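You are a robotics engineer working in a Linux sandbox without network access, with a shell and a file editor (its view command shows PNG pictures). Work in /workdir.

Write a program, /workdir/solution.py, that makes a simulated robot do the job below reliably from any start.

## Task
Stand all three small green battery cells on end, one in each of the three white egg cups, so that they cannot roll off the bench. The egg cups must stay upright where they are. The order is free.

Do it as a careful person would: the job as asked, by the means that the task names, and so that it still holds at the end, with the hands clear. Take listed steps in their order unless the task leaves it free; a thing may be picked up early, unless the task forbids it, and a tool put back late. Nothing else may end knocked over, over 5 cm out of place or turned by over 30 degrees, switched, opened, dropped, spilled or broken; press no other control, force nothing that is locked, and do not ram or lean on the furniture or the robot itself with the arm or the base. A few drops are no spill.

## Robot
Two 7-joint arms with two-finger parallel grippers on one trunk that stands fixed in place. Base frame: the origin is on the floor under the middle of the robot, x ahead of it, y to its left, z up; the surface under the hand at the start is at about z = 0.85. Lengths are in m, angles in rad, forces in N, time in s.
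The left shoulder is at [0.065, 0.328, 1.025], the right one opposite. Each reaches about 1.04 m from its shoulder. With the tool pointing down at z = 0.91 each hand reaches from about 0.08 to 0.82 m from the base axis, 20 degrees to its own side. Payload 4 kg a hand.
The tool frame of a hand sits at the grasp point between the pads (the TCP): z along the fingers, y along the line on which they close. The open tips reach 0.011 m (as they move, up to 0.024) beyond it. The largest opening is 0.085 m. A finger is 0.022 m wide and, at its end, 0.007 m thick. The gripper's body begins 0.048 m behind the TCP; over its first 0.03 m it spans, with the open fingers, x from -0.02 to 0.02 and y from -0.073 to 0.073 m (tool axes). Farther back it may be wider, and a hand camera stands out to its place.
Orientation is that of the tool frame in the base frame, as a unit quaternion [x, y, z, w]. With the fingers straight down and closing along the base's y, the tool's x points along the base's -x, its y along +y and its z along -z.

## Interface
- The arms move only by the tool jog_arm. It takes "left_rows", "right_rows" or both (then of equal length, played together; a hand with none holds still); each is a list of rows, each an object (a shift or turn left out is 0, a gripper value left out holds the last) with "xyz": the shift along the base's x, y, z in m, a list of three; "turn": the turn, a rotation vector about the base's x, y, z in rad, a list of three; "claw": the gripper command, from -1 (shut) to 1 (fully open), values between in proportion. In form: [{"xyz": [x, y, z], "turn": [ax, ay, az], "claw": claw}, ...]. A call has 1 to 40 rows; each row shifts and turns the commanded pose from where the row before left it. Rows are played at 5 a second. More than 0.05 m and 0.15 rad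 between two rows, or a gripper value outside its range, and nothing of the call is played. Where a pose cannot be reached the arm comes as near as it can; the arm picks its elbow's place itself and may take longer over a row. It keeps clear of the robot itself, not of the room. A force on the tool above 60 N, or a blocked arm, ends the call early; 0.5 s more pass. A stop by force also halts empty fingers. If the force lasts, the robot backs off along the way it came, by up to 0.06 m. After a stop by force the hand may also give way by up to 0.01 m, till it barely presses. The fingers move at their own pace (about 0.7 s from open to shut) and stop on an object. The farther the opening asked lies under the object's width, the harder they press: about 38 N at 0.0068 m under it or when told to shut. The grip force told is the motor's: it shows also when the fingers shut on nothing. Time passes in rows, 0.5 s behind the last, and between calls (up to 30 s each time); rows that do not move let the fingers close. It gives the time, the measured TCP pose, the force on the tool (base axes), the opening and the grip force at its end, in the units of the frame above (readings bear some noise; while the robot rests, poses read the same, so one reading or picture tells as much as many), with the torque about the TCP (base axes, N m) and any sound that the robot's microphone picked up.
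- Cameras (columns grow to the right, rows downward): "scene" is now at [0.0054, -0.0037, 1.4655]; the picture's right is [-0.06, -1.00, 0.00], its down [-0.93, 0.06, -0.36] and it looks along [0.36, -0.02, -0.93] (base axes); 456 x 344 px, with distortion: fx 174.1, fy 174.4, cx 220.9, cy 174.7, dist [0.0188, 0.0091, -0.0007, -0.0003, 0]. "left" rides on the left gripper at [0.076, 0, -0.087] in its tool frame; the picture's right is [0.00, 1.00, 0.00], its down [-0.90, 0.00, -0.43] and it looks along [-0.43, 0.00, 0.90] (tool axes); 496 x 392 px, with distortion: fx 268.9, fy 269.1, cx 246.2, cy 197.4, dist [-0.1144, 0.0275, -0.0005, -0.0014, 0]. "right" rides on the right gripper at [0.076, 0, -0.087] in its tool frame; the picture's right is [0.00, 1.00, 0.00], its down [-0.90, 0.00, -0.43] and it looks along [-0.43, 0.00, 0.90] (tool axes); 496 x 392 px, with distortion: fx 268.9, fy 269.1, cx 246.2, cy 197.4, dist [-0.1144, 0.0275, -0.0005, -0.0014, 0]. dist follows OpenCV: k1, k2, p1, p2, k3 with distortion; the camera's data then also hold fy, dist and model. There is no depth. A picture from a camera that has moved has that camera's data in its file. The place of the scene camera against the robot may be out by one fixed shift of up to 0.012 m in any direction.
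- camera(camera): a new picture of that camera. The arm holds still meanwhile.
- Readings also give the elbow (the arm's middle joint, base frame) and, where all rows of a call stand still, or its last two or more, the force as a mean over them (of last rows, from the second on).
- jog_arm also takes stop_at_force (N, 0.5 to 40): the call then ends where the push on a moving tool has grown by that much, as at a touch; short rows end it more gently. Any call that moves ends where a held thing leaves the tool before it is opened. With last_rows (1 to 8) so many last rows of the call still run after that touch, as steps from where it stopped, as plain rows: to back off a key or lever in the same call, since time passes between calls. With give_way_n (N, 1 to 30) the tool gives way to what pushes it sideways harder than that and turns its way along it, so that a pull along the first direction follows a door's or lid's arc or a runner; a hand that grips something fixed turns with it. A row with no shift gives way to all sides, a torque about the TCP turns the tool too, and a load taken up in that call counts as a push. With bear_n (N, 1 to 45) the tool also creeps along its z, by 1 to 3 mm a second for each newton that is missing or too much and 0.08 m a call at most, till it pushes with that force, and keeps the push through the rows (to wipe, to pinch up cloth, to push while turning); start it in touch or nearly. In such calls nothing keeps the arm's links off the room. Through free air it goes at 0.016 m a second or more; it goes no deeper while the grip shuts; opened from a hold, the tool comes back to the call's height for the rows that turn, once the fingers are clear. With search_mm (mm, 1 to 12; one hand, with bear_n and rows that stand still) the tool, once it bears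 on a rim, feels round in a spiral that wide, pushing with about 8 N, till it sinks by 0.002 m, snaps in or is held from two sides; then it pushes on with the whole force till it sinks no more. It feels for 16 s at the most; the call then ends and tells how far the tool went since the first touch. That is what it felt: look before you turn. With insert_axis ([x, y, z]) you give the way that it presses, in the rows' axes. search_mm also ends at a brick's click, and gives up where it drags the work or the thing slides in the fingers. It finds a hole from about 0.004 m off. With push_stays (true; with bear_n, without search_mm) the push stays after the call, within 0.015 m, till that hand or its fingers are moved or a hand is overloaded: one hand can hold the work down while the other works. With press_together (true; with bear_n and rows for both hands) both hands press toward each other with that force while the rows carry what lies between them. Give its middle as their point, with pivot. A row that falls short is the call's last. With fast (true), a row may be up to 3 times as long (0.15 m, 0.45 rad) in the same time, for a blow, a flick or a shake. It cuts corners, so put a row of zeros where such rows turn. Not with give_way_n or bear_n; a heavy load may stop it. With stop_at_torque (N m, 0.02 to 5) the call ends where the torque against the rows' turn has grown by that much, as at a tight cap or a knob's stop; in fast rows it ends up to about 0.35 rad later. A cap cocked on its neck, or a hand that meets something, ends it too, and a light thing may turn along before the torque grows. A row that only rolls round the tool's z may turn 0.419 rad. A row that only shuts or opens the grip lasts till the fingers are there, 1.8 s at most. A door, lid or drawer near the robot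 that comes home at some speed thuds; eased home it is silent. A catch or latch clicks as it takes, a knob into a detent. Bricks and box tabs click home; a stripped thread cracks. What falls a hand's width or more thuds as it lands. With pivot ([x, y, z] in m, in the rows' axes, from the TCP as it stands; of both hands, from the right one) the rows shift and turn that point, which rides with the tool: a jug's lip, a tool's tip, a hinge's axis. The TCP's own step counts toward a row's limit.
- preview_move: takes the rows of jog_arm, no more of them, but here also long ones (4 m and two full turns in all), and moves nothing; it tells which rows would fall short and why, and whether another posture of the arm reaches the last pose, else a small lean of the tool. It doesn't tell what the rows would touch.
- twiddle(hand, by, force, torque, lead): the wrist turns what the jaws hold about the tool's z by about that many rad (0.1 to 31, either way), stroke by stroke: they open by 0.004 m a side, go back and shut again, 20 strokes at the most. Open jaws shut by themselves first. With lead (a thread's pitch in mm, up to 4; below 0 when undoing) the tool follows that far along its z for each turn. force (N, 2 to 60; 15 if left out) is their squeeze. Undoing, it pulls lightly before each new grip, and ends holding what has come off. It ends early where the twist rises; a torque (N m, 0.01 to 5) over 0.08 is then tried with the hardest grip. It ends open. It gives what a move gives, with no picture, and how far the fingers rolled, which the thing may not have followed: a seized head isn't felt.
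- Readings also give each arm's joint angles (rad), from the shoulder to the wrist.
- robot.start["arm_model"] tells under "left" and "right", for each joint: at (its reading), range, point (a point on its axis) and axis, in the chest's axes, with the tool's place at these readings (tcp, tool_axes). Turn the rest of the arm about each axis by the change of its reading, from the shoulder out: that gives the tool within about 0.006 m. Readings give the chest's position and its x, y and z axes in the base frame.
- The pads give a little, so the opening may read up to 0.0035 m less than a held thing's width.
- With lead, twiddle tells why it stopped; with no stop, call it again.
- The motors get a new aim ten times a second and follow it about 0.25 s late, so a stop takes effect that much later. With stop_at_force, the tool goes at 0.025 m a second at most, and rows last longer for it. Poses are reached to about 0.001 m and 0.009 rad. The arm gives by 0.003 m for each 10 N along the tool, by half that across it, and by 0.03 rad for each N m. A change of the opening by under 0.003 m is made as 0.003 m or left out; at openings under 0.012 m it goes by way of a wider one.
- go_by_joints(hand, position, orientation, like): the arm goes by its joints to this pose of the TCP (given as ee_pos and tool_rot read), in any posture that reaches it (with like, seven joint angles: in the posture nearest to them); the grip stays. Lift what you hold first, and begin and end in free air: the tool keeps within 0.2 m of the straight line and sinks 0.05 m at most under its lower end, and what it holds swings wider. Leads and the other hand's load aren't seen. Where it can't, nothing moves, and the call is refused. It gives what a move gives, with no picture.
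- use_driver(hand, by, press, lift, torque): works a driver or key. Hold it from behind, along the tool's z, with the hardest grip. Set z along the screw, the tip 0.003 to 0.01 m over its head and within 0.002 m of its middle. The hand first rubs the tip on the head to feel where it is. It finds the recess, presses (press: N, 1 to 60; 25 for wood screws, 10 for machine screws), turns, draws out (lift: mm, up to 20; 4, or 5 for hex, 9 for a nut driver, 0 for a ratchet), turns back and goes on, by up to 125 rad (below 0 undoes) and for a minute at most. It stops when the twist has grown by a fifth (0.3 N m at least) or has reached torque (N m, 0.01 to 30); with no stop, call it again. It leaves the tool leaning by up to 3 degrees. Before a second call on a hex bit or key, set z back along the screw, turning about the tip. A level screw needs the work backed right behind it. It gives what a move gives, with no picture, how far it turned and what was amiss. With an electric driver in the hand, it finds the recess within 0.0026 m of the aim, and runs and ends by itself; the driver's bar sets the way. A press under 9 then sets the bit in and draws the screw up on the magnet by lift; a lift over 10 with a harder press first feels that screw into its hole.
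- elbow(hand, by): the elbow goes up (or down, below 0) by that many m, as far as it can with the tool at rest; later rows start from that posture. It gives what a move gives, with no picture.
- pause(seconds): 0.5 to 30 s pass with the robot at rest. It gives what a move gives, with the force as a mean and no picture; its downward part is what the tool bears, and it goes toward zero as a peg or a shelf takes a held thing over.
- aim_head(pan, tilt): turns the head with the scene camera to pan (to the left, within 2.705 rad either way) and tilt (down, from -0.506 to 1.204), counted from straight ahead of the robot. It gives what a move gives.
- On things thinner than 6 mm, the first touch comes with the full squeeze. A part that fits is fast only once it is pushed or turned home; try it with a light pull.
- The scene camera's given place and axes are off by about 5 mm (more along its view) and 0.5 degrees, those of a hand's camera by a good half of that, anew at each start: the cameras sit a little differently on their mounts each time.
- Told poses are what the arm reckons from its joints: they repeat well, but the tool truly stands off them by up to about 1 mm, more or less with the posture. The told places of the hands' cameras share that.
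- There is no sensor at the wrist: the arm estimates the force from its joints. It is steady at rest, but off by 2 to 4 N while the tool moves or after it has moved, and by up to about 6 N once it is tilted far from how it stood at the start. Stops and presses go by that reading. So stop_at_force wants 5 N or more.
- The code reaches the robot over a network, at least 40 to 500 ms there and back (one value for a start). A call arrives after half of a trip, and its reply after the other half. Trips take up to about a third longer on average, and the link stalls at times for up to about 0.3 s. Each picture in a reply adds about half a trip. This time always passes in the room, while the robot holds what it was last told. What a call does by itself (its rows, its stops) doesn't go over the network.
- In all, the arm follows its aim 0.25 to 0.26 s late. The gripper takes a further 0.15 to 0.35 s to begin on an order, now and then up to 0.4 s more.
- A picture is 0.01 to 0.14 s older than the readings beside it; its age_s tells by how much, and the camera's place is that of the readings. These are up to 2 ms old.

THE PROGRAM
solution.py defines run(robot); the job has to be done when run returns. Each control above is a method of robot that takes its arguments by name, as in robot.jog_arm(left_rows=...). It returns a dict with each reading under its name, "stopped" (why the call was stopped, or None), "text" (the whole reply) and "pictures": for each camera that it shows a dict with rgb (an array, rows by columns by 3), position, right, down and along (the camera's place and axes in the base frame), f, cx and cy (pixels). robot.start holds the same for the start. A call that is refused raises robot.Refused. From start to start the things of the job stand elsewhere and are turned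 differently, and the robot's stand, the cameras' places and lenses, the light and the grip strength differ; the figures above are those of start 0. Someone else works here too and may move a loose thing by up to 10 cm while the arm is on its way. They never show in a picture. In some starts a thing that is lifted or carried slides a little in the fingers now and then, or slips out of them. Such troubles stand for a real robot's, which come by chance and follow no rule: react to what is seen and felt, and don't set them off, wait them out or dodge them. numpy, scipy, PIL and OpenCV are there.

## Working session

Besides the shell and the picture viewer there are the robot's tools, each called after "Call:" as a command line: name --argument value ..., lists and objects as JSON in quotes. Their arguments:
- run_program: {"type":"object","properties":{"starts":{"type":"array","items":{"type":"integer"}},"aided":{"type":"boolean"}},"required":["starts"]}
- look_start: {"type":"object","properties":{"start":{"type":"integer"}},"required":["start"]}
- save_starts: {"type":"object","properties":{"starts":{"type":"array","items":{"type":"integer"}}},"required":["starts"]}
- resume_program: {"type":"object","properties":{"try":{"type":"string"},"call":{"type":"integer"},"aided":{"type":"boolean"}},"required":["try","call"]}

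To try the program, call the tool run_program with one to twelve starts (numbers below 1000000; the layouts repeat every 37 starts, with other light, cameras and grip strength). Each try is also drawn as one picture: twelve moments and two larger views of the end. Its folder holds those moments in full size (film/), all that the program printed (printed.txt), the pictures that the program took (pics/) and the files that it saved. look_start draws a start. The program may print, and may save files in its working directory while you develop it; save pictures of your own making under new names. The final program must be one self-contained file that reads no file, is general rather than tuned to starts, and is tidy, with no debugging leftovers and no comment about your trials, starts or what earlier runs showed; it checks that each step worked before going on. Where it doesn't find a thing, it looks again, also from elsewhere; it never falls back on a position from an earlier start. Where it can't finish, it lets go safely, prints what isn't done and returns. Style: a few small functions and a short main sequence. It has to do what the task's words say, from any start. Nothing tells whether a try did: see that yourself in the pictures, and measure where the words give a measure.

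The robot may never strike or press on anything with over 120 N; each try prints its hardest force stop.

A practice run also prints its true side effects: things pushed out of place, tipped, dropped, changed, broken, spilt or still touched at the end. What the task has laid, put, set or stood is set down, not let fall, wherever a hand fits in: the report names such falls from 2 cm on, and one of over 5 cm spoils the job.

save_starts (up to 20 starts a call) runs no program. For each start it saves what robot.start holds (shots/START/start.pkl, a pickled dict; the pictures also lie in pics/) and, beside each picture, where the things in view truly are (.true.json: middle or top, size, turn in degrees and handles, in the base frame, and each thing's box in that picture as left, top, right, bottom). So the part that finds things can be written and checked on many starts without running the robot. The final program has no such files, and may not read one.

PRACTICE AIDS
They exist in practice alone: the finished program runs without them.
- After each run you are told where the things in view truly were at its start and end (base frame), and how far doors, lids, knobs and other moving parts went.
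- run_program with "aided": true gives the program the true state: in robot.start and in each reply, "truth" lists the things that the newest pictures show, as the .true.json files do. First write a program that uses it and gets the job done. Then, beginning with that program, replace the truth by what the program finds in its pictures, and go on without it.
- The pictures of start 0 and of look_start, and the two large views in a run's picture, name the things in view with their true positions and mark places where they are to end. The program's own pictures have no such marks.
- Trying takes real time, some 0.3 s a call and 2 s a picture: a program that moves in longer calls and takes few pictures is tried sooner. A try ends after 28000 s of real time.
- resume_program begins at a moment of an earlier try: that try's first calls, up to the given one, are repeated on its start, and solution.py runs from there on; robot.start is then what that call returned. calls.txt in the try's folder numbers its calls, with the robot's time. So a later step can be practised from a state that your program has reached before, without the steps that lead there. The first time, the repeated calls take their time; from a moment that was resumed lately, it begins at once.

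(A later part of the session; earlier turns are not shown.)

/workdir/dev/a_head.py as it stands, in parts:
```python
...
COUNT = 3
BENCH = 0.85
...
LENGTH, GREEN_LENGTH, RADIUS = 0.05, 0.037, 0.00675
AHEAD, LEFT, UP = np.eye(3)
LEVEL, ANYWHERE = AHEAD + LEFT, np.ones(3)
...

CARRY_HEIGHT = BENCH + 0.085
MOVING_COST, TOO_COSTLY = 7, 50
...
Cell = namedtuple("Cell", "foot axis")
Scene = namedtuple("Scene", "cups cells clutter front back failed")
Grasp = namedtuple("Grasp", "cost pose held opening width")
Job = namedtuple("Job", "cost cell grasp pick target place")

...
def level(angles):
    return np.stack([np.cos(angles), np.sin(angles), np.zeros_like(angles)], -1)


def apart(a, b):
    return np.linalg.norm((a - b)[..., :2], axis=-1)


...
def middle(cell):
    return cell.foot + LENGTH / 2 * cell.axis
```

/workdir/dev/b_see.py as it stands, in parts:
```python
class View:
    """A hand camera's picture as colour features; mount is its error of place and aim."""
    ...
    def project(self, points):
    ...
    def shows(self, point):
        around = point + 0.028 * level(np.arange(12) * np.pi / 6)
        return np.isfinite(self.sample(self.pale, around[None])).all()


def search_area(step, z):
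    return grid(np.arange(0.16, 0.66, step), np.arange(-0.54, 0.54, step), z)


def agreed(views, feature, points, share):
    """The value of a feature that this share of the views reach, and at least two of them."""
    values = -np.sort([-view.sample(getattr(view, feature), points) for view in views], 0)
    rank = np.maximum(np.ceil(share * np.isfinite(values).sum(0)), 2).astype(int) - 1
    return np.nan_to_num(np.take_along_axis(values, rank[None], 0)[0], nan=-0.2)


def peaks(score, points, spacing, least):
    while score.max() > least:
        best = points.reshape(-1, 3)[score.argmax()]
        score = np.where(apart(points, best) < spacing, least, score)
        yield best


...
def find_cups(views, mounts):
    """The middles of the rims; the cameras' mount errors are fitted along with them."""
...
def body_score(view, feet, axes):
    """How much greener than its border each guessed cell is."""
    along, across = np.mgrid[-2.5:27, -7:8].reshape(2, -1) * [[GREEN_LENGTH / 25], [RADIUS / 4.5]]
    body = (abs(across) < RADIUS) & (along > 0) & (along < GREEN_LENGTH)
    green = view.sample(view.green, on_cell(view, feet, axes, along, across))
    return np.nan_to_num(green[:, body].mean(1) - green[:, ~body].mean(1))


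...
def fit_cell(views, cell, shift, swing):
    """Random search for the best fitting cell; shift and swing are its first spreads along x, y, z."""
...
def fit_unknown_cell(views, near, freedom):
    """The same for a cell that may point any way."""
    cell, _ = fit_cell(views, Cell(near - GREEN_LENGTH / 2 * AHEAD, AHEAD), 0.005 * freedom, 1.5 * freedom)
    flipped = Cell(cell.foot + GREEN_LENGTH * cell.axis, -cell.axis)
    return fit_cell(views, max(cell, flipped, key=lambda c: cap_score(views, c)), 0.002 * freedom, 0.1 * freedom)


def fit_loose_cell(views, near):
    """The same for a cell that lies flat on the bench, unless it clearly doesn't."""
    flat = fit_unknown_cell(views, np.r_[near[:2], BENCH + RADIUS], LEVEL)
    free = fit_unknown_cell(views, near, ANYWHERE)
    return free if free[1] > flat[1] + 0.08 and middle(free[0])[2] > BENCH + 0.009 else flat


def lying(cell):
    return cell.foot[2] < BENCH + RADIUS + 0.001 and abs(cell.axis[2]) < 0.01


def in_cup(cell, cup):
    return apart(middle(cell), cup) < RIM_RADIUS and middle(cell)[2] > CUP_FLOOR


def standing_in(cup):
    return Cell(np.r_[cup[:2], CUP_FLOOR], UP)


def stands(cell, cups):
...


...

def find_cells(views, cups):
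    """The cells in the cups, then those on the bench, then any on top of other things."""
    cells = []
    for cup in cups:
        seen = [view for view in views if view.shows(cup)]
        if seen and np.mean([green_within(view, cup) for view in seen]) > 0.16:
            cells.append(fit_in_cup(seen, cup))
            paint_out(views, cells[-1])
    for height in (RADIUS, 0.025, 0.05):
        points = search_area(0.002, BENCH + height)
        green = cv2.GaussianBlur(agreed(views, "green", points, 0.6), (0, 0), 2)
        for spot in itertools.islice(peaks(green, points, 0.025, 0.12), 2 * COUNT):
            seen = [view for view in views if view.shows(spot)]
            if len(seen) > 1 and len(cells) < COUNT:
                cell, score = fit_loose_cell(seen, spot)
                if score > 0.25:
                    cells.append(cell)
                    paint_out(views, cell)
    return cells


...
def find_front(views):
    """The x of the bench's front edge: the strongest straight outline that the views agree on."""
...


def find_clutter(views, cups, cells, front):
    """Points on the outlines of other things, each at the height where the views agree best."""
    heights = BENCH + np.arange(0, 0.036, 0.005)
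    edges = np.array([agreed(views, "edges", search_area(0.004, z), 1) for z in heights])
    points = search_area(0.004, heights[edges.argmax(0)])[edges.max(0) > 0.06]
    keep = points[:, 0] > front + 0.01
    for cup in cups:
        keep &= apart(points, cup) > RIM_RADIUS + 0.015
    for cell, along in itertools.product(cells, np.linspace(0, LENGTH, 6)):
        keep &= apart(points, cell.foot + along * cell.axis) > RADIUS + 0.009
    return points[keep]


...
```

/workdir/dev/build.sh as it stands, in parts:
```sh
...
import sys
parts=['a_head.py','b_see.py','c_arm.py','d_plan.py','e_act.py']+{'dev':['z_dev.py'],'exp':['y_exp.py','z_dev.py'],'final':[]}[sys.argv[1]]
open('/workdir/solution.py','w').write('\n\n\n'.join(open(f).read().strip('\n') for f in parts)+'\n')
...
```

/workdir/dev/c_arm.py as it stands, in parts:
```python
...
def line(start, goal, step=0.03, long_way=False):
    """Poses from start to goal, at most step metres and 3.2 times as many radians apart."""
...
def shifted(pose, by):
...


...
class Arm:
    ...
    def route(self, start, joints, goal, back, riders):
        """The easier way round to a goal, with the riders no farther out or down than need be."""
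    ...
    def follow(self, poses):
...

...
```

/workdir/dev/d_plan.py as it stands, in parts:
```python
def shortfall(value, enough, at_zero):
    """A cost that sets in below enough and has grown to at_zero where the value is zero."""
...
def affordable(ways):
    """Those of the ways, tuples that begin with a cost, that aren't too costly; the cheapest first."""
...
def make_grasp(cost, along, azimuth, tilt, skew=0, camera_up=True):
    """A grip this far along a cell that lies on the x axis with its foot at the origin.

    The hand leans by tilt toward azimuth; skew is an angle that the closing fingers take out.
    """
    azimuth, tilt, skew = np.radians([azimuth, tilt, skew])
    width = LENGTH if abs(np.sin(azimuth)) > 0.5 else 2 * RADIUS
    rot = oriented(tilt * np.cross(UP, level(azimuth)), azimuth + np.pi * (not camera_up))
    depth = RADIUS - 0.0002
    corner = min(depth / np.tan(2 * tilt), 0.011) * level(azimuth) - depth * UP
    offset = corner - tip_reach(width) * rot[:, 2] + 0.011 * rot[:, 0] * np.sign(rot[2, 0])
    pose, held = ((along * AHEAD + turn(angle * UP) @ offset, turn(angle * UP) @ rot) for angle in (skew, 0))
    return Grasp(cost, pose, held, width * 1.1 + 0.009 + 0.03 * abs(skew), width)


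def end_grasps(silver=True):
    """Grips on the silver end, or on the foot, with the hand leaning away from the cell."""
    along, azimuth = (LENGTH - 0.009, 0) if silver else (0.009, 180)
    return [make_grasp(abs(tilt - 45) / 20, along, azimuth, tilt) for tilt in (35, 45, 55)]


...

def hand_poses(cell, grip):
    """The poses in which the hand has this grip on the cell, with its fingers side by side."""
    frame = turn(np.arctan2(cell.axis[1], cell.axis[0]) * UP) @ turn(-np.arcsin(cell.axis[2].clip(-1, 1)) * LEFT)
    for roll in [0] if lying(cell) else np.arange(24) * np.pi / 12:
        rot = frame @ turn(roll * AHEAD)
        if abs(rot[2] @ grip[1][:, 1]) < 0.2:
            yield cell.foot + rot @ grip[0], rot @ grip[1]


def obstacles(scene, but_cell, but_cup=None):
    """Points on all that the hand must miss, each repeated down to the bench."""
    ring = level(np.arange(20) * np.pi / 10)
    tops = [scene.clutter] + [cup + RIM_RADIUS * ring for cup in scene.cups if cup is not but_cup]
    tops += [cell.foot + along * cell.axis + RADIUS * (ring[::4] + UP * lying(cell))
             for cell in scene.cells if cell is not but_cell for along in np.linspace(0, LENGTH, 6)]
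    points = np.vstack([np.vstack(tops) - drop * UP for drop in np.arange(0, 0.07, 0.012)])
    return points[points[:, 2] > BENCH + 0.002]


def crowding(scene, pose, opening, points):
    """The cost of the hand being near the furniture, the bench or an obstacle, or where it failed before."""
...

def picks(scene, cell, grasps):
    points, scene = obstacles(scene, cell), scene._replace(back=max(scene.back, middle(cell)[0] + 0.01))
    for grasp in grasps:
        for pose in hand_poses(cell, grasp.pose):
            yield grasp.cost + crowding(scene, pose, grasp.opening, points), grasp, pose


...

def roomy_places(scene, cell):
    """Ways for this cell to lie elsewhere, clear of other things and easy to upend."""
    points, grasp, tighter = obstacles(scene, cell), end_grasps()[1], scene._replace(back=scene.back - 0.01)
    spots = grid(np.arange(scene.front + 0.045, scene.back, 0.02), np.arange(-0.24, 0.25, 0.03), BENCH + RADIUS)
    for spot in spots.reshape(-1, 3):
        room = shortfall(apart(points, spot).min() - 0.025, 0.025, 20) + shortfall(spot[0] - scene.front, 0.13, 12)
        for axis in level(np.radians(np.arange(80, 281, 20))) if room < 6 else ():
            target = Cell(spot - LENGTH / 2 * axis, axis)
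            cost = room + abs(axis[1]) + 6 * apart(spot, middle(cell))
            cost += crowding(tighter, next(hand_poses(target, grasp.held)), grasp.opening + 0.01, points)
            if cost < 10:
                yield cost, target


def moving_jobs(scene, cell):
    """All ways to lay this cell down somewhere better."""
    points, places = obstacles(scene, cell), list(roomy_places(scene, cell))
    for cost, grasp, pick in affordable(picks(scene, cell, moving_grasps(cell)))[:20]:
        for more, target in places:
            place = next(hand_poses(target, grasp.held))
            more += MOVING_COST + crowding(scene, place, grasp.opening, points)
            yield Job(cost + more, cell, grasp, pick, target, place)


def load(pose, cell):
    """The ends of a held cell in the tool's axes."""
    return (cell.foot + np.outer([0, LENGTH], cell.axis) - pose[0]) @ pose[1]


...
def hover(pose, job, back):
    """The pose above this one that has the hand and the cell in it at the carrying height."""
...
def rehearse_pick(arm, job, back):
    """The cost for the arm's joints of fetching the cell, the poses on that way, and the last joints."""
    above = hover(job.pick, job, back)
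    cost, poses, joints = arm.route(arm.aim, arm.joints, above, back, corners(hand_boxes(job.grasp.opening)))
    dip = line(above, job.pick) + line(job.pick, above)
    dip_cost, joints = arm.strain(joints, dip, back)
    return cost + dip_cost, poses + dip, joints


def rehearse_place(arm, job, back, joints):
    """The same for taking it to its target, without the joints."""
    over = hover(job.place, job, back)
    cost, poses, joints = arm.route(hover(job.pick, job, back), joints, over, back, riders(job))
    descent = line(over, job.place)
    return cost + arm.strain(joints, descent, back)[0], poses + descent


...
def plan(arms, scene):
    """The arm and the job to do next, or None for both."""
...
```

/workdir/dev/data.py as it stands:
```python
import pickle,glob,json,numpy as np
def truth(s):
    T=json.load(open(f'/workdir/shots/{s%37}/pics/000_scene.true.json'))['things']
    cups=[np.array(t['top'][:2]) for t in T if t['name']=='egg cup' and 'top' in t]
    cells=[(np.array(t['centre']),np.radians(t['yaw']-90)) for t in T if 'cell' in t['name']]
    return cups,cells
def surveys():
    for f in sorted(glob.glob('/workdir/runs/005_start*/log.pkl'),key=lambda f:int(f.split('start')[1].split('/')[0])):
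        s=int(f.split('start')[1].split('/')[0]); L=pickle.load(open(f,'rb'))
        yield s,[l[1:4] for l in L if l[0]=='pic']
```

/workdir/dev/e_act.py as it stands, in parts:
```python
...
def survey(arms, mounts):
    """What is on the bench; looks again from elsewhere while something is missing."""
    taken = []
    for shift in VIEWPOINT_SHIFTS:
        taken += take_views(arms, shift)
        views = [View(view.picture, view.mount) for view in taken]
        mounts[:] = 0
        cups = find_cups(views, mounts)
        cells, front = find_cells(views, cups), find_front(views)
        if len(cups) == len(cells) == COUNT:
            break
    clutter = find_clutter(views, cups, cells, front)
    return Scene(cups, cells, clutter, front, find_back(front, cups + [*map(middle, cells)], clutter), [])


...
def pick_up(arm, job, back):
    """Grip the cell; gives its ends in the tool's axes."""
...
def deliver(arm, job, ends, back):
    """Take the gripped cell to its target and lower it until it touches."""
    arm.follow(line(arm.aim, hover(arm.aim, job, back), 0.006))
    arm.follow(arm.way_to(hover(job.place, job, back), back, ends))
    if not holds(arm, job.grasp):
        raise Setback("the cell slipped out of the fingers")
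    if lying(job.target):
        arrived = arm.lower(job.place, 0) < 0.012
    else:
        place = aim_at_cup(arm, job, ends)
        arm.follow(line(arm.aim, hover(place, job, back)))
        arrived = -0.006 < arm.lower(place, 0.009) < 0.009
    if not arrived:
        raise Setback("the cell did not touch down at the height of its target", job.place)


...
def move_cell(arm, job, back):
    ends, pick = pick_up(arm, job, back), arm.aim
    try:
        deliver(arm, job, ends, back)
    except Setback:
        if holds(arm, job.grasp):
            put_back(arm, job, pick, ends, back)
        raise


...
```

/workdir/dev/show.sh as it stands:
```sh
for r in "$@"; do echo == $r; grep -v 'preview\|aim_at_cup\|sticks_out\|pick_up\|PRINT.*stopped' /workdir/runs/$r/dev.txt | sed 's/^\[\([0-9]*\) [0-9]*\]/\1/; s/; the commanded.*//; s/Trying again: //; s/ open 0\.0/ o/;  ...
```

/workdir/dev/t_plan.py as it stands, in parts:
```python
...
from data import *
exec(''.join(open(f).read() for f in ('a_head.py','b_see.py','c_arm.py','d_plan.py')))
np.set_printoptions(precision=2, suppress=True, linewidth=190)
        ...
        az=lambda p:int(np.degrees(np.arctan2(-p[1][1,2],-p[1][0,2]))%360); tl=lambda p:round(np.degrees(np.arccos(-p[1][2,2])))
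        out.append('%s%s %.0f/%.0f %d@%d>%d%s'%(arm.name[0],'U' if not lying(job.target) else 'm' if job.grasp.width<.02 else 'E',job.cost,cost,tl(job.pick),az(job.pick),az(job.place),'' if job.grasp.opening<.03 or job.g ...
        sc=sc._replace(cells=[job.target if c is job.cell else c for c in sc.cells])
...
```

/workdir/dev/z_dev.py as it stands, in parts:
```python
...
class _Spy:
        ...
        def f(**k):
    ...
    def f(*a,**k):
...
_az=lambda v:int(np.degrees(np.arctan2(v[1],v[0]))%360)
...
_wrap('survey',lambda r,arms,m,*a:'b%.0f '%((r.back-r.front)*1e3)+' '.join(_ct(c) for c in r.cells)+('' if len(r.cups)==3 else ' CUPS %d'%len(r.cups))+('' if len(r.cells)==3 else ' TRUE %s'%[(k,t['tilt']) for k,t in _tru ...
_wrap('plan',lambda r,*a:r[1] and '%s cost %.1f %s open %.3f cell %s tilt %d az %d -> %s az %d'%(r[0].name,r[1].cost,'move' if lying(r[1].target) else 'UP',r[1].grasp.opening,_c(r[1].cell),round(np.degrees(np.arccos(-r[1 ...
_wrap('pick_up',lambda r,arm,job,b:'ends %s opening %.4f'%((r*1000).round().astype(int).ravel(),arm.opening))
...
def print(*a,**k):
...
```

```bash
cd /workdir/dev; bash show.sh 010_start26 010_start24 | awk '/NONE|no free way/{next} {k=$0; sub(/^[0-9]+ /,"",k); gsub(/[0-9]/,"",k); if(k==p && /survey/){next}; p=k; print}' | cut -c1-170; cat shown.py
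```

```text
== 010_start26

18 survey b198 370,184,857@171/0(e2 t0) 334,-23,857@137/0(e2 t0) 300,-132,857@205/0(e2 t0)
21 plan right 0.0 UP o24 370,184,857@171/0 tilt 45 az 171 -> 466,292,897@0/90 az 180 [-0.4]
27 EXPERIMENT tilt
28 stopped stopped in row 3 (right hand): the held thing left the tool
47 survey b198 334,-23,857@137/0(e2 t0) 299,-132,857@205/0(e2 t0) 300,173,857@192/0(e2 t45)
50 plan right 0.0 UP o24 334,-23,857@137/0 tilt 45 az 137 -> 419,-46,897@0/90 az 180 [0.7]
62 PRINT the fingers did not close on the cell
75 survey b198 382,-59,857@136/0(e2 t0) 299,-132,857@205/0(e2 t0) 299,173,857@192/0(e3 t45)
78 plan right 2.3 UP o24 382,-59,857@136/0 tilt 45 az 136 -> 418,-46,897@0/90 az 180 [-0.3]
84 EXPERIMENT drop
108 survey b198 417,-43,897@0/90(e3 t90) 299,-132,857@205/0(e2 t0) 300,173,857@192/0(e2 t45)
110 plan right 0.5 UP o24 300,173,857@192/0 tilt 35 az 192 -> 466,292,897@0/90 az 180 [-0.3]
116 EXPERIMENT carry
136 survey b215 418,-42,897@0/90(e3 t90) 299,-132,857@205/0(e2 t0) 483,255,857@5/0(e2 t90)
137 plan left 0.0 UP o24 299,-132,857@205/0 tilt 45 az 205 -> 444,-265,897@0/90 az 194 [-0.5] [4.8]
165 survey b216 418,-43,897@0/90(e3 t90) 445,-264,897@0/90(e3 t90) 484,254,857@4/0(e2 t90)
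167 plan left 46.9 move o42 484,254,857@4/0 tilt 45 az 219 -> 363,120,857@260/0 az 80 [35.1]
178 PRINT the hand met something on its way down
191 survey b215 417,-42,897@0/90(e3 t90) 448,-265,897@0/90(e2 t90) 483,255,857@5/0(e2 t90)
282 PRINT Not done: 1 of the cups hold no standing cell.
282 end real 588

== 010_start24

18 survey b212 400,164,857@181/0(e1 t0) 348,-124,857@193/0(e1 t0) 379,-235,857@304/0(e1 t0)
20 plan right 0.0 UP o24 400,164,857@181/0 tilt 45 az 181 -> 528,239,897@0/90 az 180 [-0.3]
32 PRINT the fingers did not close on the cell
45 survey b211 409,75,857@178/0(e1 t0) 348,-123,857@193/0(e0 t0) 379,-235,857@305/0(e1 t0)
47 plan left 0.5 UP o24 348,-123,857@193/0 tilt 35 az 193 -> 371,-44,897@0/90 az 75 [-0.1]
53 EXPERIMENT tilt [0.4]
77 survey b209 372,-36,894@80/44(e0 t134) 409,74,857@177/0(e1 t0) 378,-235,857@304/0(e1 t0)
78 plan right 1.5 UP o24 409,74,857@177/0 tilt 35 az 177 -> 527,238,897@0/90 az 194 [-0.4]
84 EXPERIMENT drop
106 survey b218 536,240,894@10/44(e1 t44) 372,-35,894@80/44(e1 t134) 379,-235,857@305/0(e1 t0)
110 plan right 7.5 move o24 379,-235,857@305/0 tilt 3 az 125 -> 453,-210,857@180/0 az 360 [-0.3] [0.1]
136 survey b218 372,-36,894@80/44(e0 t134) 536,240,894@10/44(e1 t44) 452,-210,857@179/0(e2 t0)
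137 plan left 0.0 UP o24 452,-210,857@179/0 tilt 45 az 179 -> 418,-398,897@0/90 az 104 [0.2]
143 EXPERIMENT carry
144 stopped stopped in row 3 (left hand): the held thing left the tool
189 survey b218 371,-35,894@80/44(e1 t134) 536,240,894@10/44(e1 t44) TRUE [((0.537, 0.24, 0.894), 44), ((0.372, -0.036, 0.894), 134), ((0.42, -0.206, 0.875), 90)]
191 plan left 8.9 move o24 371,-35,894@80/44 tilt 1 az 79 -> 453,60,857@180/0 az 180 [-0.5] [0.7]
248 survey b218 536,239,894@10/44(e1 t44) 452,58,857@180/0(e1 t180) TRUE [((0.537, 0.24, 0.894), 44), ((0.453, 0.058, 0.857), 180), ((0.42, -0.206, 0.875), 90)]
249 plan left 0.5 UP o24 452,58,857@180/0 tilt 35 az 180 -> 419,-398,897@0/90 az 104 [-0.1] [3.1]
308 survey b219 418,-399,897@0/90(e0 t90) 537,240,894@10/44(e0 t44) TRUE [((0.537, 0.24, 0.894), 44), ((0.42, -0.206, 0.875), 90), ((0.418, -0.399, 0.897), 90)]
650 PRINT Not done: 2 of the cups hold no standing cell.
650 end real 1329

import sys,pickle,numpy as np,cv2
# usage: shown.py out run:call ...
ims=[]; C={}
for a in sys.argv[2:]:
    run,cs=a.split(':')
    L=pickle.load(open(f'/workdir/runs/{run}/log.pkl','rb'))
    for c in cs.split(','):
        n,k,r=L[int(c)-1]
        im=list(r['pictures'].values())[0]['rgb'].copy()
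        cv2.putText(im,f'{run[4:]} {c}',(5,18),0,0.6,(255,255,0),2); ims.append(im)
while len(ims)%3: ims.append(ims[0]*0)
cv2.imwrite(sys.argv[1],np.vstack([np.hstack(ims[i:i+3]) for i in range(0,len(ims),3)])[...,::-1])
```

```bash
cd /workdir/dev; export OMP_NUM_THREADS=1; python mkcache.py 010_start24 010_start26
cat > t_st.py <<'P'
from acc import *
S,H=pickle.load(open('cache/010_start24.pkl','rb'))
p=np.array([.42,-.206,.875]); ims=[]
for s in S[5:8]:
    V=[View(q,s['M'][int(h=='right')]) for h,q in s['pics']]; seen=[v for v in V if v.shows(p)]
    print(s['i'],len(V),len(seen),[(t['centre'],t['tilt']) for t in s['tcells']][-1:])
    for height in (RADIUS,.025,.05):
        pts=search_area(.002,BENCH+height); g=cv2.GaussianBlur(agreed(V,'green',pts,.6),(0,0),2); m=apart(pts,p)<.02
        spot=pts[m][g[m].argmax()]; c,sc=fit_loose_cell(seen,spot); f=fit_unknown_cell(seen,spot,ANYWHERE)
        print('  h',height,'g %.2f'%g[m].max(),spot*1000,'fit %.2f'%sc,middle(c)*1000,c.axis,'free %.2f'%f[1],f[0].axis)
    print('  true',['%.2f'%body_score(v,np.array([[.42,-.206,.85]]),UP[None])[0] for v in seen],['%.2f'%body_score(v,np.array([[.42,-.206,.9]]),-UP[None])[0] for v in seen])
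    for v in seen[:6]:
        u=v.project(p).astype(int); ims.append(cv2.resize(cv2.getRectSubPix(v.picture['rgb'],(50,50),tuple(u.astype(float))),None,fx=3,fy=3,interpolation=cv2.INTER_CUBIC))
while len(ims)%6: ims.append(ims[0]*0)
cv2.imwrite('m.png',np.vstack([np.hstack(ims[i:i+6]) for i in range(0,len(ims),6)])[...,::-1])
P
python t_st.py
```

```text
149 8 4 [([0.42, -0.206, 0.875], 90)]
  h 0.00675 g 0.08 [ 420.  -206.   856.8] fit 0.12 [ 420.6 -205.   856.8] [ 0.9 -0.4  0. ] free 0.22 [ 0.4 -0.1 -0.9]
  h 0.025 g 0.02 [ 416. -206.  875.] fit 0.22 [ 416.5 -205.2  863.9] [ 0.3 -0.1 -0.9] free 0.22 [ 0.3 -0.1 -0.9]
  h 0.05 g -0.16 [ 420. -206.  900.] fit 0.29 [ 407.  -208.7  888. ] [-0.4 -0.2  0.9] free 0.29 [-0.4 -0.2  0.9]
  true ['0.22', '0.11', '0.33', '0.38'] ['0.13', '0.10', '0.18', '0.18']
162 8 4 [([0.42, -0.206, 0.875], 90)]
  h 0.00675 g 0.08 [ 418.  -206.   856.8] fit 0.15 [ 427.8 -192.3  856.8] [0.6 0.8 0. ] free 0.26 [ 0.1  0.1 -1. ]
  h 0.025 g 0.01 [ 414. -208.  875.] fit 0.34 [ 417.1 -207.3  880.3] [-0.1 -0.1  1. ] free 0.34 [-0.1 -0.1  1. ]
  h 0.05 g -0.19 [ 420. -208.  900.] fit 0.24 [ 402.2 -205.3  889.6] [-0.5  0.   0.8] free 0.24 [-0.5  0.   0.8]
  true ['0.30', '0.16', '0.35', '0.41'] ['0.13', '0.09', '0.18', '0.21']
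177 8 4 [([0.42, -0.206, 0.875], 90)]
  h 0.00675 g 0.07 [ 418.  -206.   856.8] fit 0.15 [ 420.5 -205.7  856.8] [ 0.9 -0.5  0. ] free 0.26 [ 0.2 -0.2 -0.9]
  h 0.025 g -0.05 [ 414. -206.  875.] fit 0.34 [ 417.4 -204.8  879.3] [-0.  0.  1.] free 0.34 [-0.  0.  1.]
  h 0.05 g -0.18 [ 420. -204.  900.] fit 0.27 [ 406.9 -199.5  891.2] [-0.3  0.2  0.9] free 0.27 [-0.3  0.2  0.9]
  true ['0.28', '0.16', '0.40', '0.44'] ['0.13', '0.11', '0.20', '0.20']
```

View /workdir/dev/m.png

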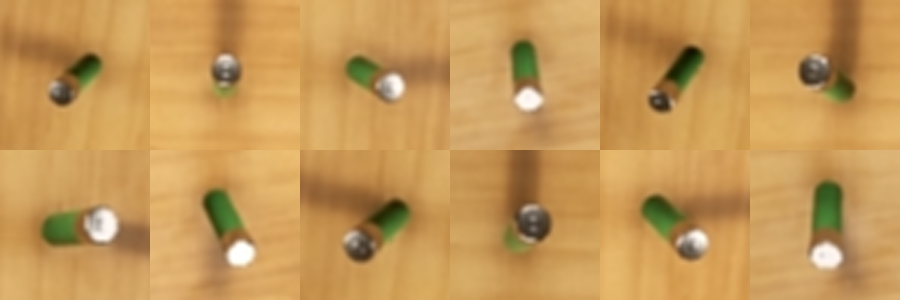

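```bash
cd /workdir/dev; export OMP_NUM_THREADS=1; python calls.py 010_start26 left 170 176 | cut -c1-220
cat > t_dog.py <<'P'
from acc import *
import glob
T=[];F=[]
for f in sorted(glob.glob('cache/*.pkl'))[int(sys.argv[1])::2]:
  S,H=pickle.load(open(f,'rb'))
  for s in S[:9]:
    V=[View(q,s['M'][int(h=='right')]) for h,q in s['pics']]
    tc=np.array([t['centre'] for t in s['tcells']])
    pts=search_area(.002,BENCH+RADIUS); a=agreed(V,'green',pts,.6).clip(-.25); g=cv2.GaussianBlur(a,(0,0),2)-cv2.GaussianBlur(a,(0,0),8)
    for t in s['tcells']:
        if t['centre'][2]<.88: T.append((round(float(g[apart(pts,np.array(t['centre']))<.02].max()),2),f[6:-4],s['i'],t['centre'][2]))
    m=np.min([apart(pts,c) for c in tc],0)>.045
    F.append((round(float(g[m].max()),2),f[6:-4],s['i'],(pts[m][g[m].argmax()][:2]*1000).round().tolist()))
print('true',sorted(T)[:8],len(T)); print('false',sorted(F)[-6:],np.median([f[0] for f in F]))
P
(python t_dog.py 0 > g0.txt &); python t_dog.py 1; sleep 15; cat g0.txt
```

```text
170 camera
171 jog_arm 1 [ 0.     -0.0021  0.    ] -> [0.4385 0.2452 0.9583] F [-0.8  0.1 -1.5] T [ 0.26 -0.06  0.04] o 0.0421 0.1 j [ 0.5  0.3 -0.4  2.2  1.1  1.1 -2.4] 
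172 jog_arm 22 [ 0.0257  0.     -0.0831] -> [0.456  0.2446 0.9104] F [-2.2  2.   1. ] T [ 0.   -0.2  -0.15] o 0.0421 0.1 j [ 0.5  0.5 -0.3  2.2  1.3  1.  -2.5] stopped in row 13 (l
173 jog_arm 1 [0 0 0] -> [0.4551 0.2448 0.9102] F [-1.6  2.4 -0.6] T [ 0.05 -0.25 -0.12] o 0.0421 0.0 j [ 0.5  0.5 -0.3  2.2  1.3  1.  -2.5] 
174 jog_arm 3 [-0.0178  0.      0.058 ] -> [0.4369 0.2451 0.9677] F [-2.   2.4 -3. ] T [ 0.41 -0.4  -0.22] o 0.0421 0.1 j [ 0.5  0.3 -0.4  2.2  1.1  1.1 -2.3] 
175 jog_arm 9 [-0.1582  0.3054  0.1616] -> [0.2788 0.5503 1.1302] F [-0.3 -0.7  0.1] T [ 0.21  0.05 -0.04] o 0.0421 0.0 j [-0.  -0.   0.7  1.6  0.   1.6 -0. ] 
176 elbow 0  -> [0.2791 0.55   1.1297] F [-0.3 -0.6  0.1] T [ 0.2   0.05 -0.03] o 0.0421 0.1 j [-0.  -0.   0.7  1.6  0.   1.6 -0. ] 
true [(0.22, '008_start13', 172, 0.875), (0.22, '008_start13', 223, 0.875), (0.31, '008_start13', 185, 0.875), (0.35, '007_start7', 128, 0.857), (0.36, '006_start9', 9, 0.857), (0.36, '008_start3', 236, 0.857), (0.39, '007_start7', 4, 0.857), (0.39, '007_start7', 34, 0.857)] 172
false [(0.15, '008_start3', 126, [160.0, -388.0]), (0.15, '008_start3', 152, [160.0, -388.0]), (0.15, '008_start3', 236, [160.0, -388.0]), (0.16, '007_start23', 4, [160.0, -390.0]), (0.16, '007_start23', 29, [160.0, -390.0]), (0.16, '007_start23', 62, [160.0, -390.0])] 0.13
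true [(0.28, '010_start24', 149, 0.875), (0.28, '010_start24', 177, 0.875), (0.29, '010_start24', 162, 0.875), (0.3, '008_start14', 4, 0.857), (0.32, '010_start24', 206, 0.875), (0.34, '008_start4', 209, 0.857), (0.35, '006_start0', 9, 0.857), (0.36, '008_start4', 4, 0.857)] 178
false [(0.16, '009_start23', 118, [160.0, -390.0]), (0.16, '009_start23', 149, [160.0, -388.0]), (0.16, '009_start23', 179, [160.0, -390.0]), (0.16, '009_start23', 208, [160.0, -390.0]), (0.16, '010_start24', 65, [160.0, 432.0]), (0.17, '009_start23', 93, [160.0, -390.0])] 0.13
```

```bash
cd /workdir/dev; export OMP_NUM_THREADS=1
cat > t_drop.py <<'P'
import re,glob,numpy as np
from data import *
for f in sorted(glob.glob('../runs/0[01]*/dev.txt')):
    L=open(f).read().split('\n'); plan=None; sv=None; lost=None
    for l in L:
        if ' survey ' in l:
            cs=[tuple(map(int,m)) for m in re.findall(r'(-?\d+),(-?\d+),(\d+)@(\d+)',l)]
            if lost and plan:
                new=[c for c in cs if min(np.hypot(c[0]-o[0],c[1]-o[1])+abs((c[3]-o[3]+180)%360-180)/3 for o in sv)>5]
                p=plan[1]; a=np.radians(p[3])
                print(f[8:-8],plan[0],p,lost,'->',[(c,'along %.0f side %.0f'%((c[0]-p[0])*np.cos(a)+(c[1]-p[1])*np.sin(a),-(c[0]-p[0])*np.sin(a)+(c[1]-p[1])*np.cos(a))) for c in new])
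            sv=cs; lost=None
        m=re.search(r'plan \w+ cost \S+ (\w+).* cell (-?\d+),(-?\d+),(\d+)@(\d+)',l)
        if m: plan=(m[1],tuple(map(int,m.groups()[1:])))
        if 'left the tool' in l and 'PRINT' not in l: lost=re.search(r'row \d+',l)[0]
X=[]
for s in range(27):
    T=json.load(open(f'/workdir/shots/{s}/pics/000_scene.true.json'))['things']
    front=[t for t in T if t['name']=='churn lid'][0]['centre'][0]-.547+.23
    X+=[(round((c[0]-front)*1e3),int(np.degrees(a)%360)) for c,a in truth(s)[1]]
print(sorted(X)[:45],len(X))
P
python t_drop.py
```

```text
008_start11 UP (336, 149, 857, 240) row 13 -> [((317, 8, 857, 25), 'along 132 side 54')]
008_start11 UP (355, -122, 857, 219) row 3 -> [((305, -159, 857, 215), 'along 62 side -3')]
008_start11 move (305, -159, 857, 215) row 16 -> [((325, 66, 857, 240), 'along -145 side -173')]
008_start11 move (325, 66, 857, 240) row 3 -> [((312, 64, 857, 220), 'along 8 side -10')]
008_start13 UP (358, -71, 857, 193) row 3 -> [((299, -104, 857, 212), 'along 65 side 19')]
008_start13 UP (394, -35, 857, 180) row 3 -> [((319, -41, 857, 182), 'along 75 side 6')]
008_start13 UP (312, -116, 857, 153) row 3 -> [((305, -113, 857, 151), 'along 8 side 1')]
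008_start13 UP (305, -113, 857, 151) row 3 -> [((300, -107, 857, 151), 'along 7 side -3')]
008_start13 UP (319, -41, 857, 182) row 3 -> [((301, -42, 880, 262), 'along 18 side 0')]
008_start3 UP (364, 28, 857, 200) row 3 -> []
008_start4 UP (316, -29, 857, 159) row 3 -> [((264, 2, 857, 149), 'along 60 side -10')]
008_start8 UP (411, -61, 857, 259) row 3 -> [((404, -102, 857, 70), 'along 42 side 1')]
008_start8 move (466, -373, 894, 270) row 1 -> [((468, -363, 897, 0), 'along -10 side 2')]
009_start13 UP (394, -35, 857, 181) row 7 -> [((389, -36, 857, 179), 'along 5 side 1')]
009_start17 UP (391, -59, 857, 260) row 14 -> [((355, -79, 857, 168), 'along 26 side -32')]
009_start23 UP (339, 33, 857, 271) row 12 -> [((337, -22, 857, 273), 'along 55 side -3')]
009_start23 UP (362, 3, 857, 99) row 12 -> [((346, 41, 857, 140), 'along 40 side 10')]
009_start8 move (383, -122, 857, 102) row 8 -> [((381, -122, 857, 85), 'along 0 side 2')]
009_start8 UP (431, -62, 857, 260) row 12 -> [((508, -88, 857, 303), 'along 12 side 80')]
009_start8 UP (431, -123, 857, 179) row 8 -> [((424, -126, 857, 180), 'along 7 side 3')]
010_start24 UP (452, -210, 857, 179) row 3 -> []
010_start26 UP (370, 184, 857, 171) row 3 -> [((300, 173, 857, 192), 'along 67 side 22')]
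[(14, 290), (18, 194), (21, 205), (23, 243), (26, 259), (28, 86), (31, 126), (31, 300), (33, 2), (34, 262), (40, 324), (41, 281), (42, 53), (44, 231), (48, 305), (50, 213), (53, 69), (53, 104), (53, 194), (56, 138), (58, 93), (58, 144), (59, 271), (61, 53), (63, 179), (68, 211), (70, 180), (70, 180), (71, 181), (71, 343), (72, 284), (72, 289), (72, 293), (73, 352), (74, 206), (74, 348), (79, 32), (79, 193), (80, 249), (81, 197), (84, 37), (84, 287), (89, 341), (92, 27), (92, 172)] 81
```

```bash
cd /workdir/dev; export OMP_NUM_THREADS=1
cat > sub.py <<'P'
def sub(f,*pairs):
    s=open(f).read()
    for a,b in pairs:
        if isinstance(a,tuple): a=s[s.index(a[0]):s.index(a[1],s.index(a[0]))]
        assert a in s,(f,a)
        s=s.replace(a,b)
    open(f,'w').write(s)
P
python - <<'P'
from sub import sub
sub('a_head.py',
('"cost pose held opening width"','"cost along pose held opening width"'),
('"cost cell grasp pick target place"','"cost cell grasp pick inward target place"'),
('''    return cell.foot + LENGTH / 2 * cell.axis
''','''    return cell.foot + LENGTH / 2 * cell.axis


def spine(cell):
    return cell.foot + np.outer(np.linspace(0, LENGTH, 6), cell.axis)
'''))
sub('b_see.py',
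(('def fit_loose_cell','def lying'),'''def fit_loose_cell(views, near):
    """The same for a cell that lies or stands on the bench, unless it clearly does neither."""
    flat = fit_unknown_cell(views, np.r_[near[:2], BENCH + RADIUS], LEVEL)
    upright = fit_cell(views, Cell(np.r_[near[:2], BENCH], UP), 0.005 * LEVEL, 0)
    resting, free = max(flat, upright, key=lambda fit: fit[1]), fit_unknown_cell(views, near, ANYWHERE)
    return free if free[1] > resting[1] + 0.08 and middle(free[0])[2] > BENCH + 0.009 else resting


'''),
("def find_cells(views, cups):","def find_cells(views, cups, front):"),
('''        green = cv2.GaussianBlur(agreed(views, "green", points, 0.6), (0, 0), 2)
        for spot in itertools.islice(peaks(green, points, 0.025, 0.12), 2 * COUNT):
''','''        green = agreed(views, "green", points, 0.6).clip(-0.25)
        spots = cv2.GaussianBlur(green, (0, 0), 2) - cv2.GaussianBlur(green, (0, 0), 8)
        for spot in itertools.islice(peaks(spots * (points[..., 0] > front - 0.01), points, 0.025, 0.13), 2 * COUNT):
'''),
("if score > 0.25:\n                    cells","if score > 0.2:\n                    cells"),
('''    for cell, along in itertools.product(cells, np.linspace(0, LENGTH, 6)):
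        keep &= apart(points, cell.foot + along * cell.axis) > RADIUS + 0.009
''','''    for cell in cells:
        keep &= apart(points[:, None], spine(cell)).min(1) > RADIUS + 0.009
'''))
sub('d_plan.py',
("return Grasp(cost, pose, held,","return Grasp(cost, along, pose, held,"),
(('def end_grasps','def hand_poses'),'''def standing_grasps():
    """Grips on the silver end, with the hand leaning away from the cell."""
    return [make_grasp(abs(tilt - 45) / 20, LENGTH - TIP_HOLD, 0, tilt) for tilt in (35, 45, 55)]


def moving_grasps(cell):
    """Grips across the cell or from end to end; a cell that doesn't lie flat is gripped at its upper end."""
    ends = [TIP_HOLD, LENGTH - TIP_HOLD]
    spots = [*itertools.product(ends, (0, 180), [0]), *itertools.product([LENGTH / 2], (90, 270), (0, -10, 10)),
             *itertools.product((0.014, LENGTH / 2, 0.036), (0, 180), (0, -18, 18, -35, 35))]
    if abs(cell.axis[2]) > 0.3:
        spots = [spot for spot in spots if spot[0] == ends[int(cell.axis[2] > 0)]]
    return [make_grasp(abs(skew) / 10 + (azimuth % 180) / 45 + abs(along - LENGTH / 2) * 100 + (not camera_up) / 2,
                       along, azimuth, tilt, skew, camera_up)
            for along, azimuth, skew in spots for tilt in (3, 15, 25, 35, 45, 55)
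            for camera_up in (True, False) if camera_up or tilt < 45]


'''),
('''    tops += [cell.foot + along * cell.axis + RADIUS * (ring[::4] + UP * lying(cell))
             for cell in scene.cells if cell is not but_cell for along in np.linspace(0, LENGTH, 6)]
''','''    tops += [point + RADIUS * (ring[::4] + UP * lying(cell))
             for cell in scene.cells if cell is not but_cell for point in spine(cell)]
'''),
(('def picks','def roomy_places'),'''def room_inward(scene, cell, pose, opening, points):
    """The level shift that takes a gripped cell well away from the bench's edge, as far as there is room."""
    shifts, allowed = [0 * AHEAD], crowding(scene, pose, opening, points) + 1
    for way in level(np.radians([0, -40, 40])):
        for shift in np.outer(np.arange(0.01, 0.13, 0.01), way):
            if (middle(cell)[0] + shift[0] > scene.front + 0.12
                    or apart(points[:, None], spine(cell) + shift).min() < RADIUS + 0.006
                    or crowding(scene, shifted(pose, shift), opening, points) > allowed):
                break
            shifts.append(shift)
    return max(shifts, key=lambda shift: shift[0] - abs(shift[1]) / 4)


def picks(scene, cell, grasps):
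    """The easiest ways to grip a cell, as jobs that have no target yet."""
    points, deeper = obstacles(scene, cell), scene._replace(back=max(scene.back, middle(cell)[0] + 0.01))
    ways = affordable((grasp.cost + crowding(deeper, pose, grasp.opening, points), grasp, pose)
                      for grasp in grasps for pose in hand_poses(cell, grasp.pose))
    for cost, grasp, pose in ways[:20]:
        inward = room_inward(scene, cell, pose, grasp.width, points)
        # Should the cell slip, it would tumble toward the end that it is held by.
        landing = middle(cell) + inward + 4.5 * (grasp.along - LENGTH / 2) * cell.axis
        risk = min(shortfall(landing[0] - scene.front, 0.04, 14), 18)
        yield Job(cost + risk, cell, grasp, pose, inward, None, None)


def standing_jobs(scene, cell):
    """All ways to stand this cell in a cup that holds no other."""
    rank = sum(other.foot[1] < cell.foot[1] for other in scene.cells if other is not cell
               and not stands(other, scene.cups))
    cups = [cup for cup in sorted(scene.cups, key=lambda cup: cup[1])
            if not any(in_cup(other, cup) for other in scene.cells)]
    for job, (k, cup) in itertools.product(picks(scene, cell, standing_grasps()), enumerate(cups)):
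        points, target = obstacles(scene, cell, cup), standing_in(cup)
        for place in hand_poses(target, job.grasp.held):
            more = abs(k - rank) + crowding(scene, place, job.grasp.opening, points)
            yield job._replace(cost=job.cost + more, target=target, place=place)


'''),
("end_grasps()[1]","standing_grasps()[1]"),
(('    for cost, grasp, pick in affordable(picks(scene, cell, moving','def load'),'''    for job, (more, target) in itertools.product(picks(scene, cell, moving_grasps(cell)), places):
        place = next(hand_poses(target, job.grasp.held))
        more += MOVING_COST + crowding(scene, place, job.grasp.opening, points)
        yield job._replace(cost=job.cost + more, target=target, place=place)


'''),
("dip = line(above, job.pick) + line(job.pick, above)","dip = line(above, job.pick) + line(job.pick, hover(shifted(job.pick, job.inward), job, back))"),
("    over = hover(job.place, job, back)\n    cost, poses, joints = arm.route(hover(job.pick, job, back), joints,","    start, over = hover(shifted(job.pick, job.inward), job, back), hover(job.place, job, back)\n    cost, poses, joints = arm.route(start, joints,"))
sub('a_head.py',("CARRY_HEIGHT = BENCH + 0.085","TIP_HOLD, CARRY_HEIGHT = 0.009, BENCH + 0.085"))
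sub('e_act.py',
("        cups = find_cups(views, mounts)\n        cells, front = find_cells(views, cups), find_front(views)\n","        cups, front = find_cups(views, mounts), find_front(views)\n        cells = find_cells(views, cups, front)\n"),
('''    """Take the gripped cell to its target and lower it until it touches."""
    arm.follow(line(arm.aim, hover(arm.aim, job, back), 0.006))
''','''    """Take the gripped cell away from the edge, lift it, carry it and lower it until it touches."""
    loose, inside = shifted(arm.aim, 0.004 * UP), shifted(arm.aim, 0.004 * UP + job.inward)
    arm.follow([loose] + line(loose, inside, 0.012) + line(inside, hover(inside, job, back), 0.006))
'''),
("    ends, pick = pick_up(arm, job, back), arm.aim\n","    ends = pick_up(arm, job, back)\n    pick = shifted(arm.aim, job.inward)\n"))
sub('z_dev.py',("-> %s az %d'%(","-> %s az %d in %.0f'%("),("_az(-r[1].place[1][:,2]))","_az(-r[1].place[1][:,2]),r[1].inward[0]*1e3)"))
sub('t_plan.py',("out.append('%s%s %.0f/%.0f %d@%d>%d%s'%(","out.append('%s%s %.0f/%.0f %d@%d>%d%s i%.0f'%("),("else 'sk'))","else 'sk',job.inward[0]*100))"))
P
cat > t_all.py <<'P'
from acc import *
import glob
n=0;E=[]
for f in sorted(glob.glob('cache/*.pkl'))[int(sys.argv[1])::2]:
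  S,H=pickle.load(open(f,'rb'))
  for s in S[:int(sys.argv[2])]:
    V=[View(q,s['M'][int(h=='right')]) for h,q in s['pics']]
    cells=find_cells(V,s['cups'],find_front(V)); tc=np.array([t['centre'] for t in s['tcells']]); n+=1
    e=[np.linalg.norm(tc-middle(c),axis=1).min()*1e3 for c in cells]; E+=e
    odd=[c for c in cells if not lying(c) and not any(in_cup(c,u) for u in s['cups'])]
    if len(cells)!=3 or max(e)>4.5 or odd: print(f[6:-4],s['i'],len(cells),np.round(e),[(middle(c)*1e3,c.axis) for c in odd],flush=True)
print(n,np.percentile(E,[50,90,100]))
P
(timeout 570 python t_all.py 0 10 > g0.txt 2>&1 &); timeout 570 python t_all.py 1 10; sleep 5; cat g0.txt
```

```text
008_start13 172 3 [1. 1. 1.] [(array([301., -42., 875.]), array([0., 0., 1.]))]
008_start13 185 3 [ 1.  1. 33.] [(array([273.1, -97.8, 871. ]), array([-0.2, -0.5,  0.8]))]
008_start13 223 3 [1. 1. 1.] [(array([301.1, -41.7, 875. ]), array([0., 0., 1.]))]
008_start13 236 3 [1. 1. 2.] [(array([302.5, -39.3, 875. ]), array([0., 0., 1.]))]
009_start2 167 3 [3. 5. 1.] []
94 [ 1.7  3.2 32.6]
006_start0 265 3 [4. 4. 5.] []
```

```bash
cd /workdir/dev; export OMP_NUM_THREADS=1; 
cat > t_st.py <<'P'
from acc import *
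import acc,lg
S,H=pickle.load(open('cache/008_start13.pkl','rb'))
s=[s for s in S if s['i']==185][0]
V=[View(q,s['M'][int(h=='right')]) for h,q in s['pics']]; print([(t['centre'],t['tilt']) for t in s['tcells']],s['cups'])
G=find_cells.__globals__; f=G['fit_loose_cell']
def g(v,n):
    r=f(v,n); print(len(v),n*1e3,middle(r[0])*1e3,r[0].axis,'%.2f'%r[1]); return r
G['fit_loose_cell']=g
find_cells(V,s['cups'],find_front(V))
p=np.array([.301,-.042,.875]); print([(v.shows(p),'%.2f'%body_score(v,np.array([[.301,-.042,.85]]),UP[None])[0]) for v in V])
P
python t_st.py; sleep 60; cat g0.txt
```

```text
[([0.45, 0.258, 0.857], 0), ([0.302, -0.041, 0.875], 90), ([0.301, -0.107, 0.857], 45)] [array([ 0.4, -0.2,  0.9]), array([0.5, 0. , 0.9]), array([0.3, 0.2, 0.9])]
3 [ 314.  -114.   856.8] [ 300.1 -106.6  856.8] [-0.9  0.5  0. ] 0.57
4 [450.  256.  856.8] [450.5 256.9 856.8] [-0.5 -0.9  0. ] 0.55
2 [ 292.  -102.   856.8] [273.1 -97.8 871. ] [-0.2 -0.5  0.8] 0.23
[(np.False_, '0.00'), (np.True_, '0.39'), (np.False_, '0.24'), (np.False_, '0.32'), (np.False_, '0.00'), (np.False_, '0.00'), (np.False_, '0.00'), (np.True_, '0.46')]
006_start0 265 3 [4. 4. 5.] []
010_start24 149 3 [1. 1. 1.] [(array([ 419.5, -205.4,  875. ]), array([0., 0., 1.]))]
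010_start24 162 3 [2. 2. 1.] [(array([ 419.1, -205.1,  875. ]), array([0., 0., 1.]))]
010_start24 177 3 [1. 1. 1.] [(array([ 419. , -205.5,  875. ]), array([0., 0., 1.]))]
010_start24 206 3 [1. 0. 1.] [(array([ 419.6, -205.4,  875. ]), array([0., 0., 1.]))]
010_start24 219 3 [1. 1. 1.] [(array([ 419.4, -205.1,  875. ]), array([0., 0., 1.]))]
103 [1.9 3.1 4.9]
```

```bash
cd /workdir/dev; export OMP_NUM_THREADS=1
python - <<'P'
from sub import sub
sub('b_see.py',(('    resting, free = max(flat','def lying'),'''    free, score = fit_unknown_cell(views, near, ANYWHERE)
    return max(flat, upright, (free, score - 0.08 if middle(free)[2] > BENCH + 0.009 else 0), key=lambda fit: fit[1])


'''))
P
python t_st.py | tail -3 | cut -c1-100
(timeout 560 python t_plan.py $(seq 0 2 26) > g0.txt 2>&1 &); timeout 560 python t_plan.py $(seq 1 2 26) > g1.txt 2>&1; sleep 30; cat g0.txt g1.txt | sort -n | sed 's/back 0.4. //' | cut -c1-200
```

```text
2 [ 292.  -102.   856.8] [273.1 -97.8 871. ] [-0.2 -0.5  0.8] 0.15
2 [302.  -42.  856.8] [302.3 -39.7 875. ] [0. 0. 1.] 0.45
[(np.False_, '0.00'), (np.True_, '0.02'), (np.False_, '-0.01'), (np.False_, '0.01'), (np.False_, '0.
0 rU 4/5 35@289>135 i0 | lm 8/9 3@101>19 i8 | lU 0/2 35@199>210 i1 | rm 9/11 3@206>199 i4 | lU 0/2 35@199>240 i1 10s
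1 rU 1/2 45@126>120 i4 | rU 0/10 35@180>270 i5 | lm 9/10 3@213>300 i0 | rU 1/8 35@119>149 i1 6s
2 lU 0/3 35@194>180 i6 | rU 4/5 35@284>135 i0 | rm 17/18 45@199>99sk i0 | rU 0/3 35@280>270 i3 5s
3 lU 0/1 35@197>180 i4 | rm 8/9 3@233>360 i2 | lU 0/1 35@180>180 i1 | rE 12/14 35@172>89 i0 | rU 0/1 35@180>180 i1 10s
4 lm 9/9 25@259>199 i3 | lU 0/2 35@199>210 i0 | lm 9/10 3@107>360 i3 | rU 0/1 35@180>180 i1 | rm 8/10 3@247>340 i2 | rU 0/4 35@160>285 i1 16s
5 rU 1/3 35@180>180 i4 | rm 10/11 3@352>180 i0 | rU 0/1 35@180>89 i0 | lE 13/13 15@356>89 i0 | rU 0/1 45@180>180 i1 10s
6 rm 8/10 3@181>360 i6 | lU 0/1 45@180>180 i1 | rm 8/11 3@233>360 i5 | rU 0/1 45@180>194 i1 | rm 15/16 55@172>180sk i0 | rU 0/4 45@180>180 i0 28s
7 lU 0/1 45@173>180 i0 | lm 8/9 3@122>360 i0 | rU 0/1 45@180>180 i1 | lm 8/11 3@168>360 i2 | lU 0/1 45@180>180 i1 6s
8 rU 1/5 35@105>240 i6 | rm 8/8 3@163>360 i2 | lU 0/1 35@180>194 i1 | lm 12/13 25@228>80sk i0 | lU 0/2 35@260>210 i1 10s
9 rm 9/10 25@189>220 i0 | lU 0/1 45@220>225 i0 | lm 9/10 25@93>220 i6 | lU 0/1 45@220>210 i0 | lE 10/11 15@181>270 i0 | rU 0/1 45@180>135 i1 14s
10 lU 0/1 45@213>180 i7 | lU 9/10 35@78>180 i0 | rE 19/20 35@160>230 i0 | rU 0/3 45@140>240 i0 3s
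11 lm 8/10 3@109>360 i0 | rU 0/1 35@180>149 i1 | lm 9/10 3@29>360 i0 | rU 0/1 35@180>104 i1 | lE 10/12 15@202>89 i0 | rU 0/1 35@180>180 i1 17s
12 rU 0/1 45@144>180 i6 | rm 9/9 25@262>180 i8 | lU 0/2 35@180>194 i0 | lE 10/10 25@174>89 i0 | rU 0/1 45@180>180 i1 15s
13 lU 0/1 45@193>180 i4 | lU 0/1 35@181>194 i0 | rm 11/11 45@206>180sk i0 | rU 0/1 45@180>180 i0 5s
14 rU 1/2 35@185>180 i0 | rU 2/4 35@290>255 i4 | rE 10/11 3@251>89 i2 | rU 0/3 35@180>89 i1 3s
15 lU 0/7 35@249>180 i4 | lm 9/10 3@31>240 i3 | lU 0/1 45@240>180 i1 | rm 15/17 25@165>280 i0 | rU 0/2 55@100>180 i3 18s
16 lU 0/2 45@243>194 i9 | lm 8/9 25@231>180 i4 | rU 0/1 35@180>89 i0 | rm 9/10 3@328>180 i2 | lU 0/9 35@180>180 i3 18s
17 lm 8/8 3@102>360 i2 | rU 0/1 45@180>180 i1 | rm 8/8 3@217>360 i2 | lU 0/1 45@180>135 i1 | rm 8/9 3@206>360 i0 | lU 0/3 45@180>194 i1 13s
18 rU 0/1 45@122>180 i1 | lm 10/11 3@153>360 i1 | rU 0/1 45@180>180 i1 | rm 7/8 25@293>180 i1 | rU 0/5 35@180>180 i0 10s
19 rU 4/5 35@300>180 i0 | lm 8/9 25@69>180 i2 | rU 0/1 45@180>180 i0 | rm 8/8 25@179>180 i2 | rU 0/1 45@180>120 i0 11s
20 lU 0/1 45@218>180 i1 | rm 9/10 45@164>160sk i0 | rU 0/1 45@160>180 i0 | lm 8/11 3@144>360 i7 | rU 0/1 35@180>104 i0 11s
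21 rm 8/8 15@94>180 i2 | lU 0/3 45@180>135 i1 | lE 12/12 55@195>209 i0 | rU 0/2 45@119>194 i0 | lm 12/16 15@148>80 i0 | rU 0/1 45@260>135 i1 14s
22 rm 10/11 15@166>80 i0 | rU 0/2 35@260>135 i1 | rm 11/13 25@154>280 i0 | lU 0/3 35@100>194 i1 | rE 15/16 45@208>230 i0 | rU 0/2 45@140>194 i0 24s
23 lU 0/1 45@211>194 i5 | lm 8/8 3@91>360 i6 | rU 0/1 35@180>149 i1 | rE 18/19 55@163>149 i0 | lU 0/1 45@240>210 i3 8s
24 rU 0/1 45@181>180 i4 | lU 0/2 45@194>180 i9 | rm 8/8 3@125>360 i7 | lU 0/1 45@180>89 i0 5s
25 rU 0/2 45@167>180 i2 | lm 8/8 35@182>180 i0 | lU 0/1 45@180>180 i1 | lm 8/11 3@233>360 i2 | rU 0/1 45@180>180 i1 10s
26 rU 0/1 45@172>180 i2 | lU 0/1 35@205>180 i9 | rU 0/3 45@138>194 i6 1s
```

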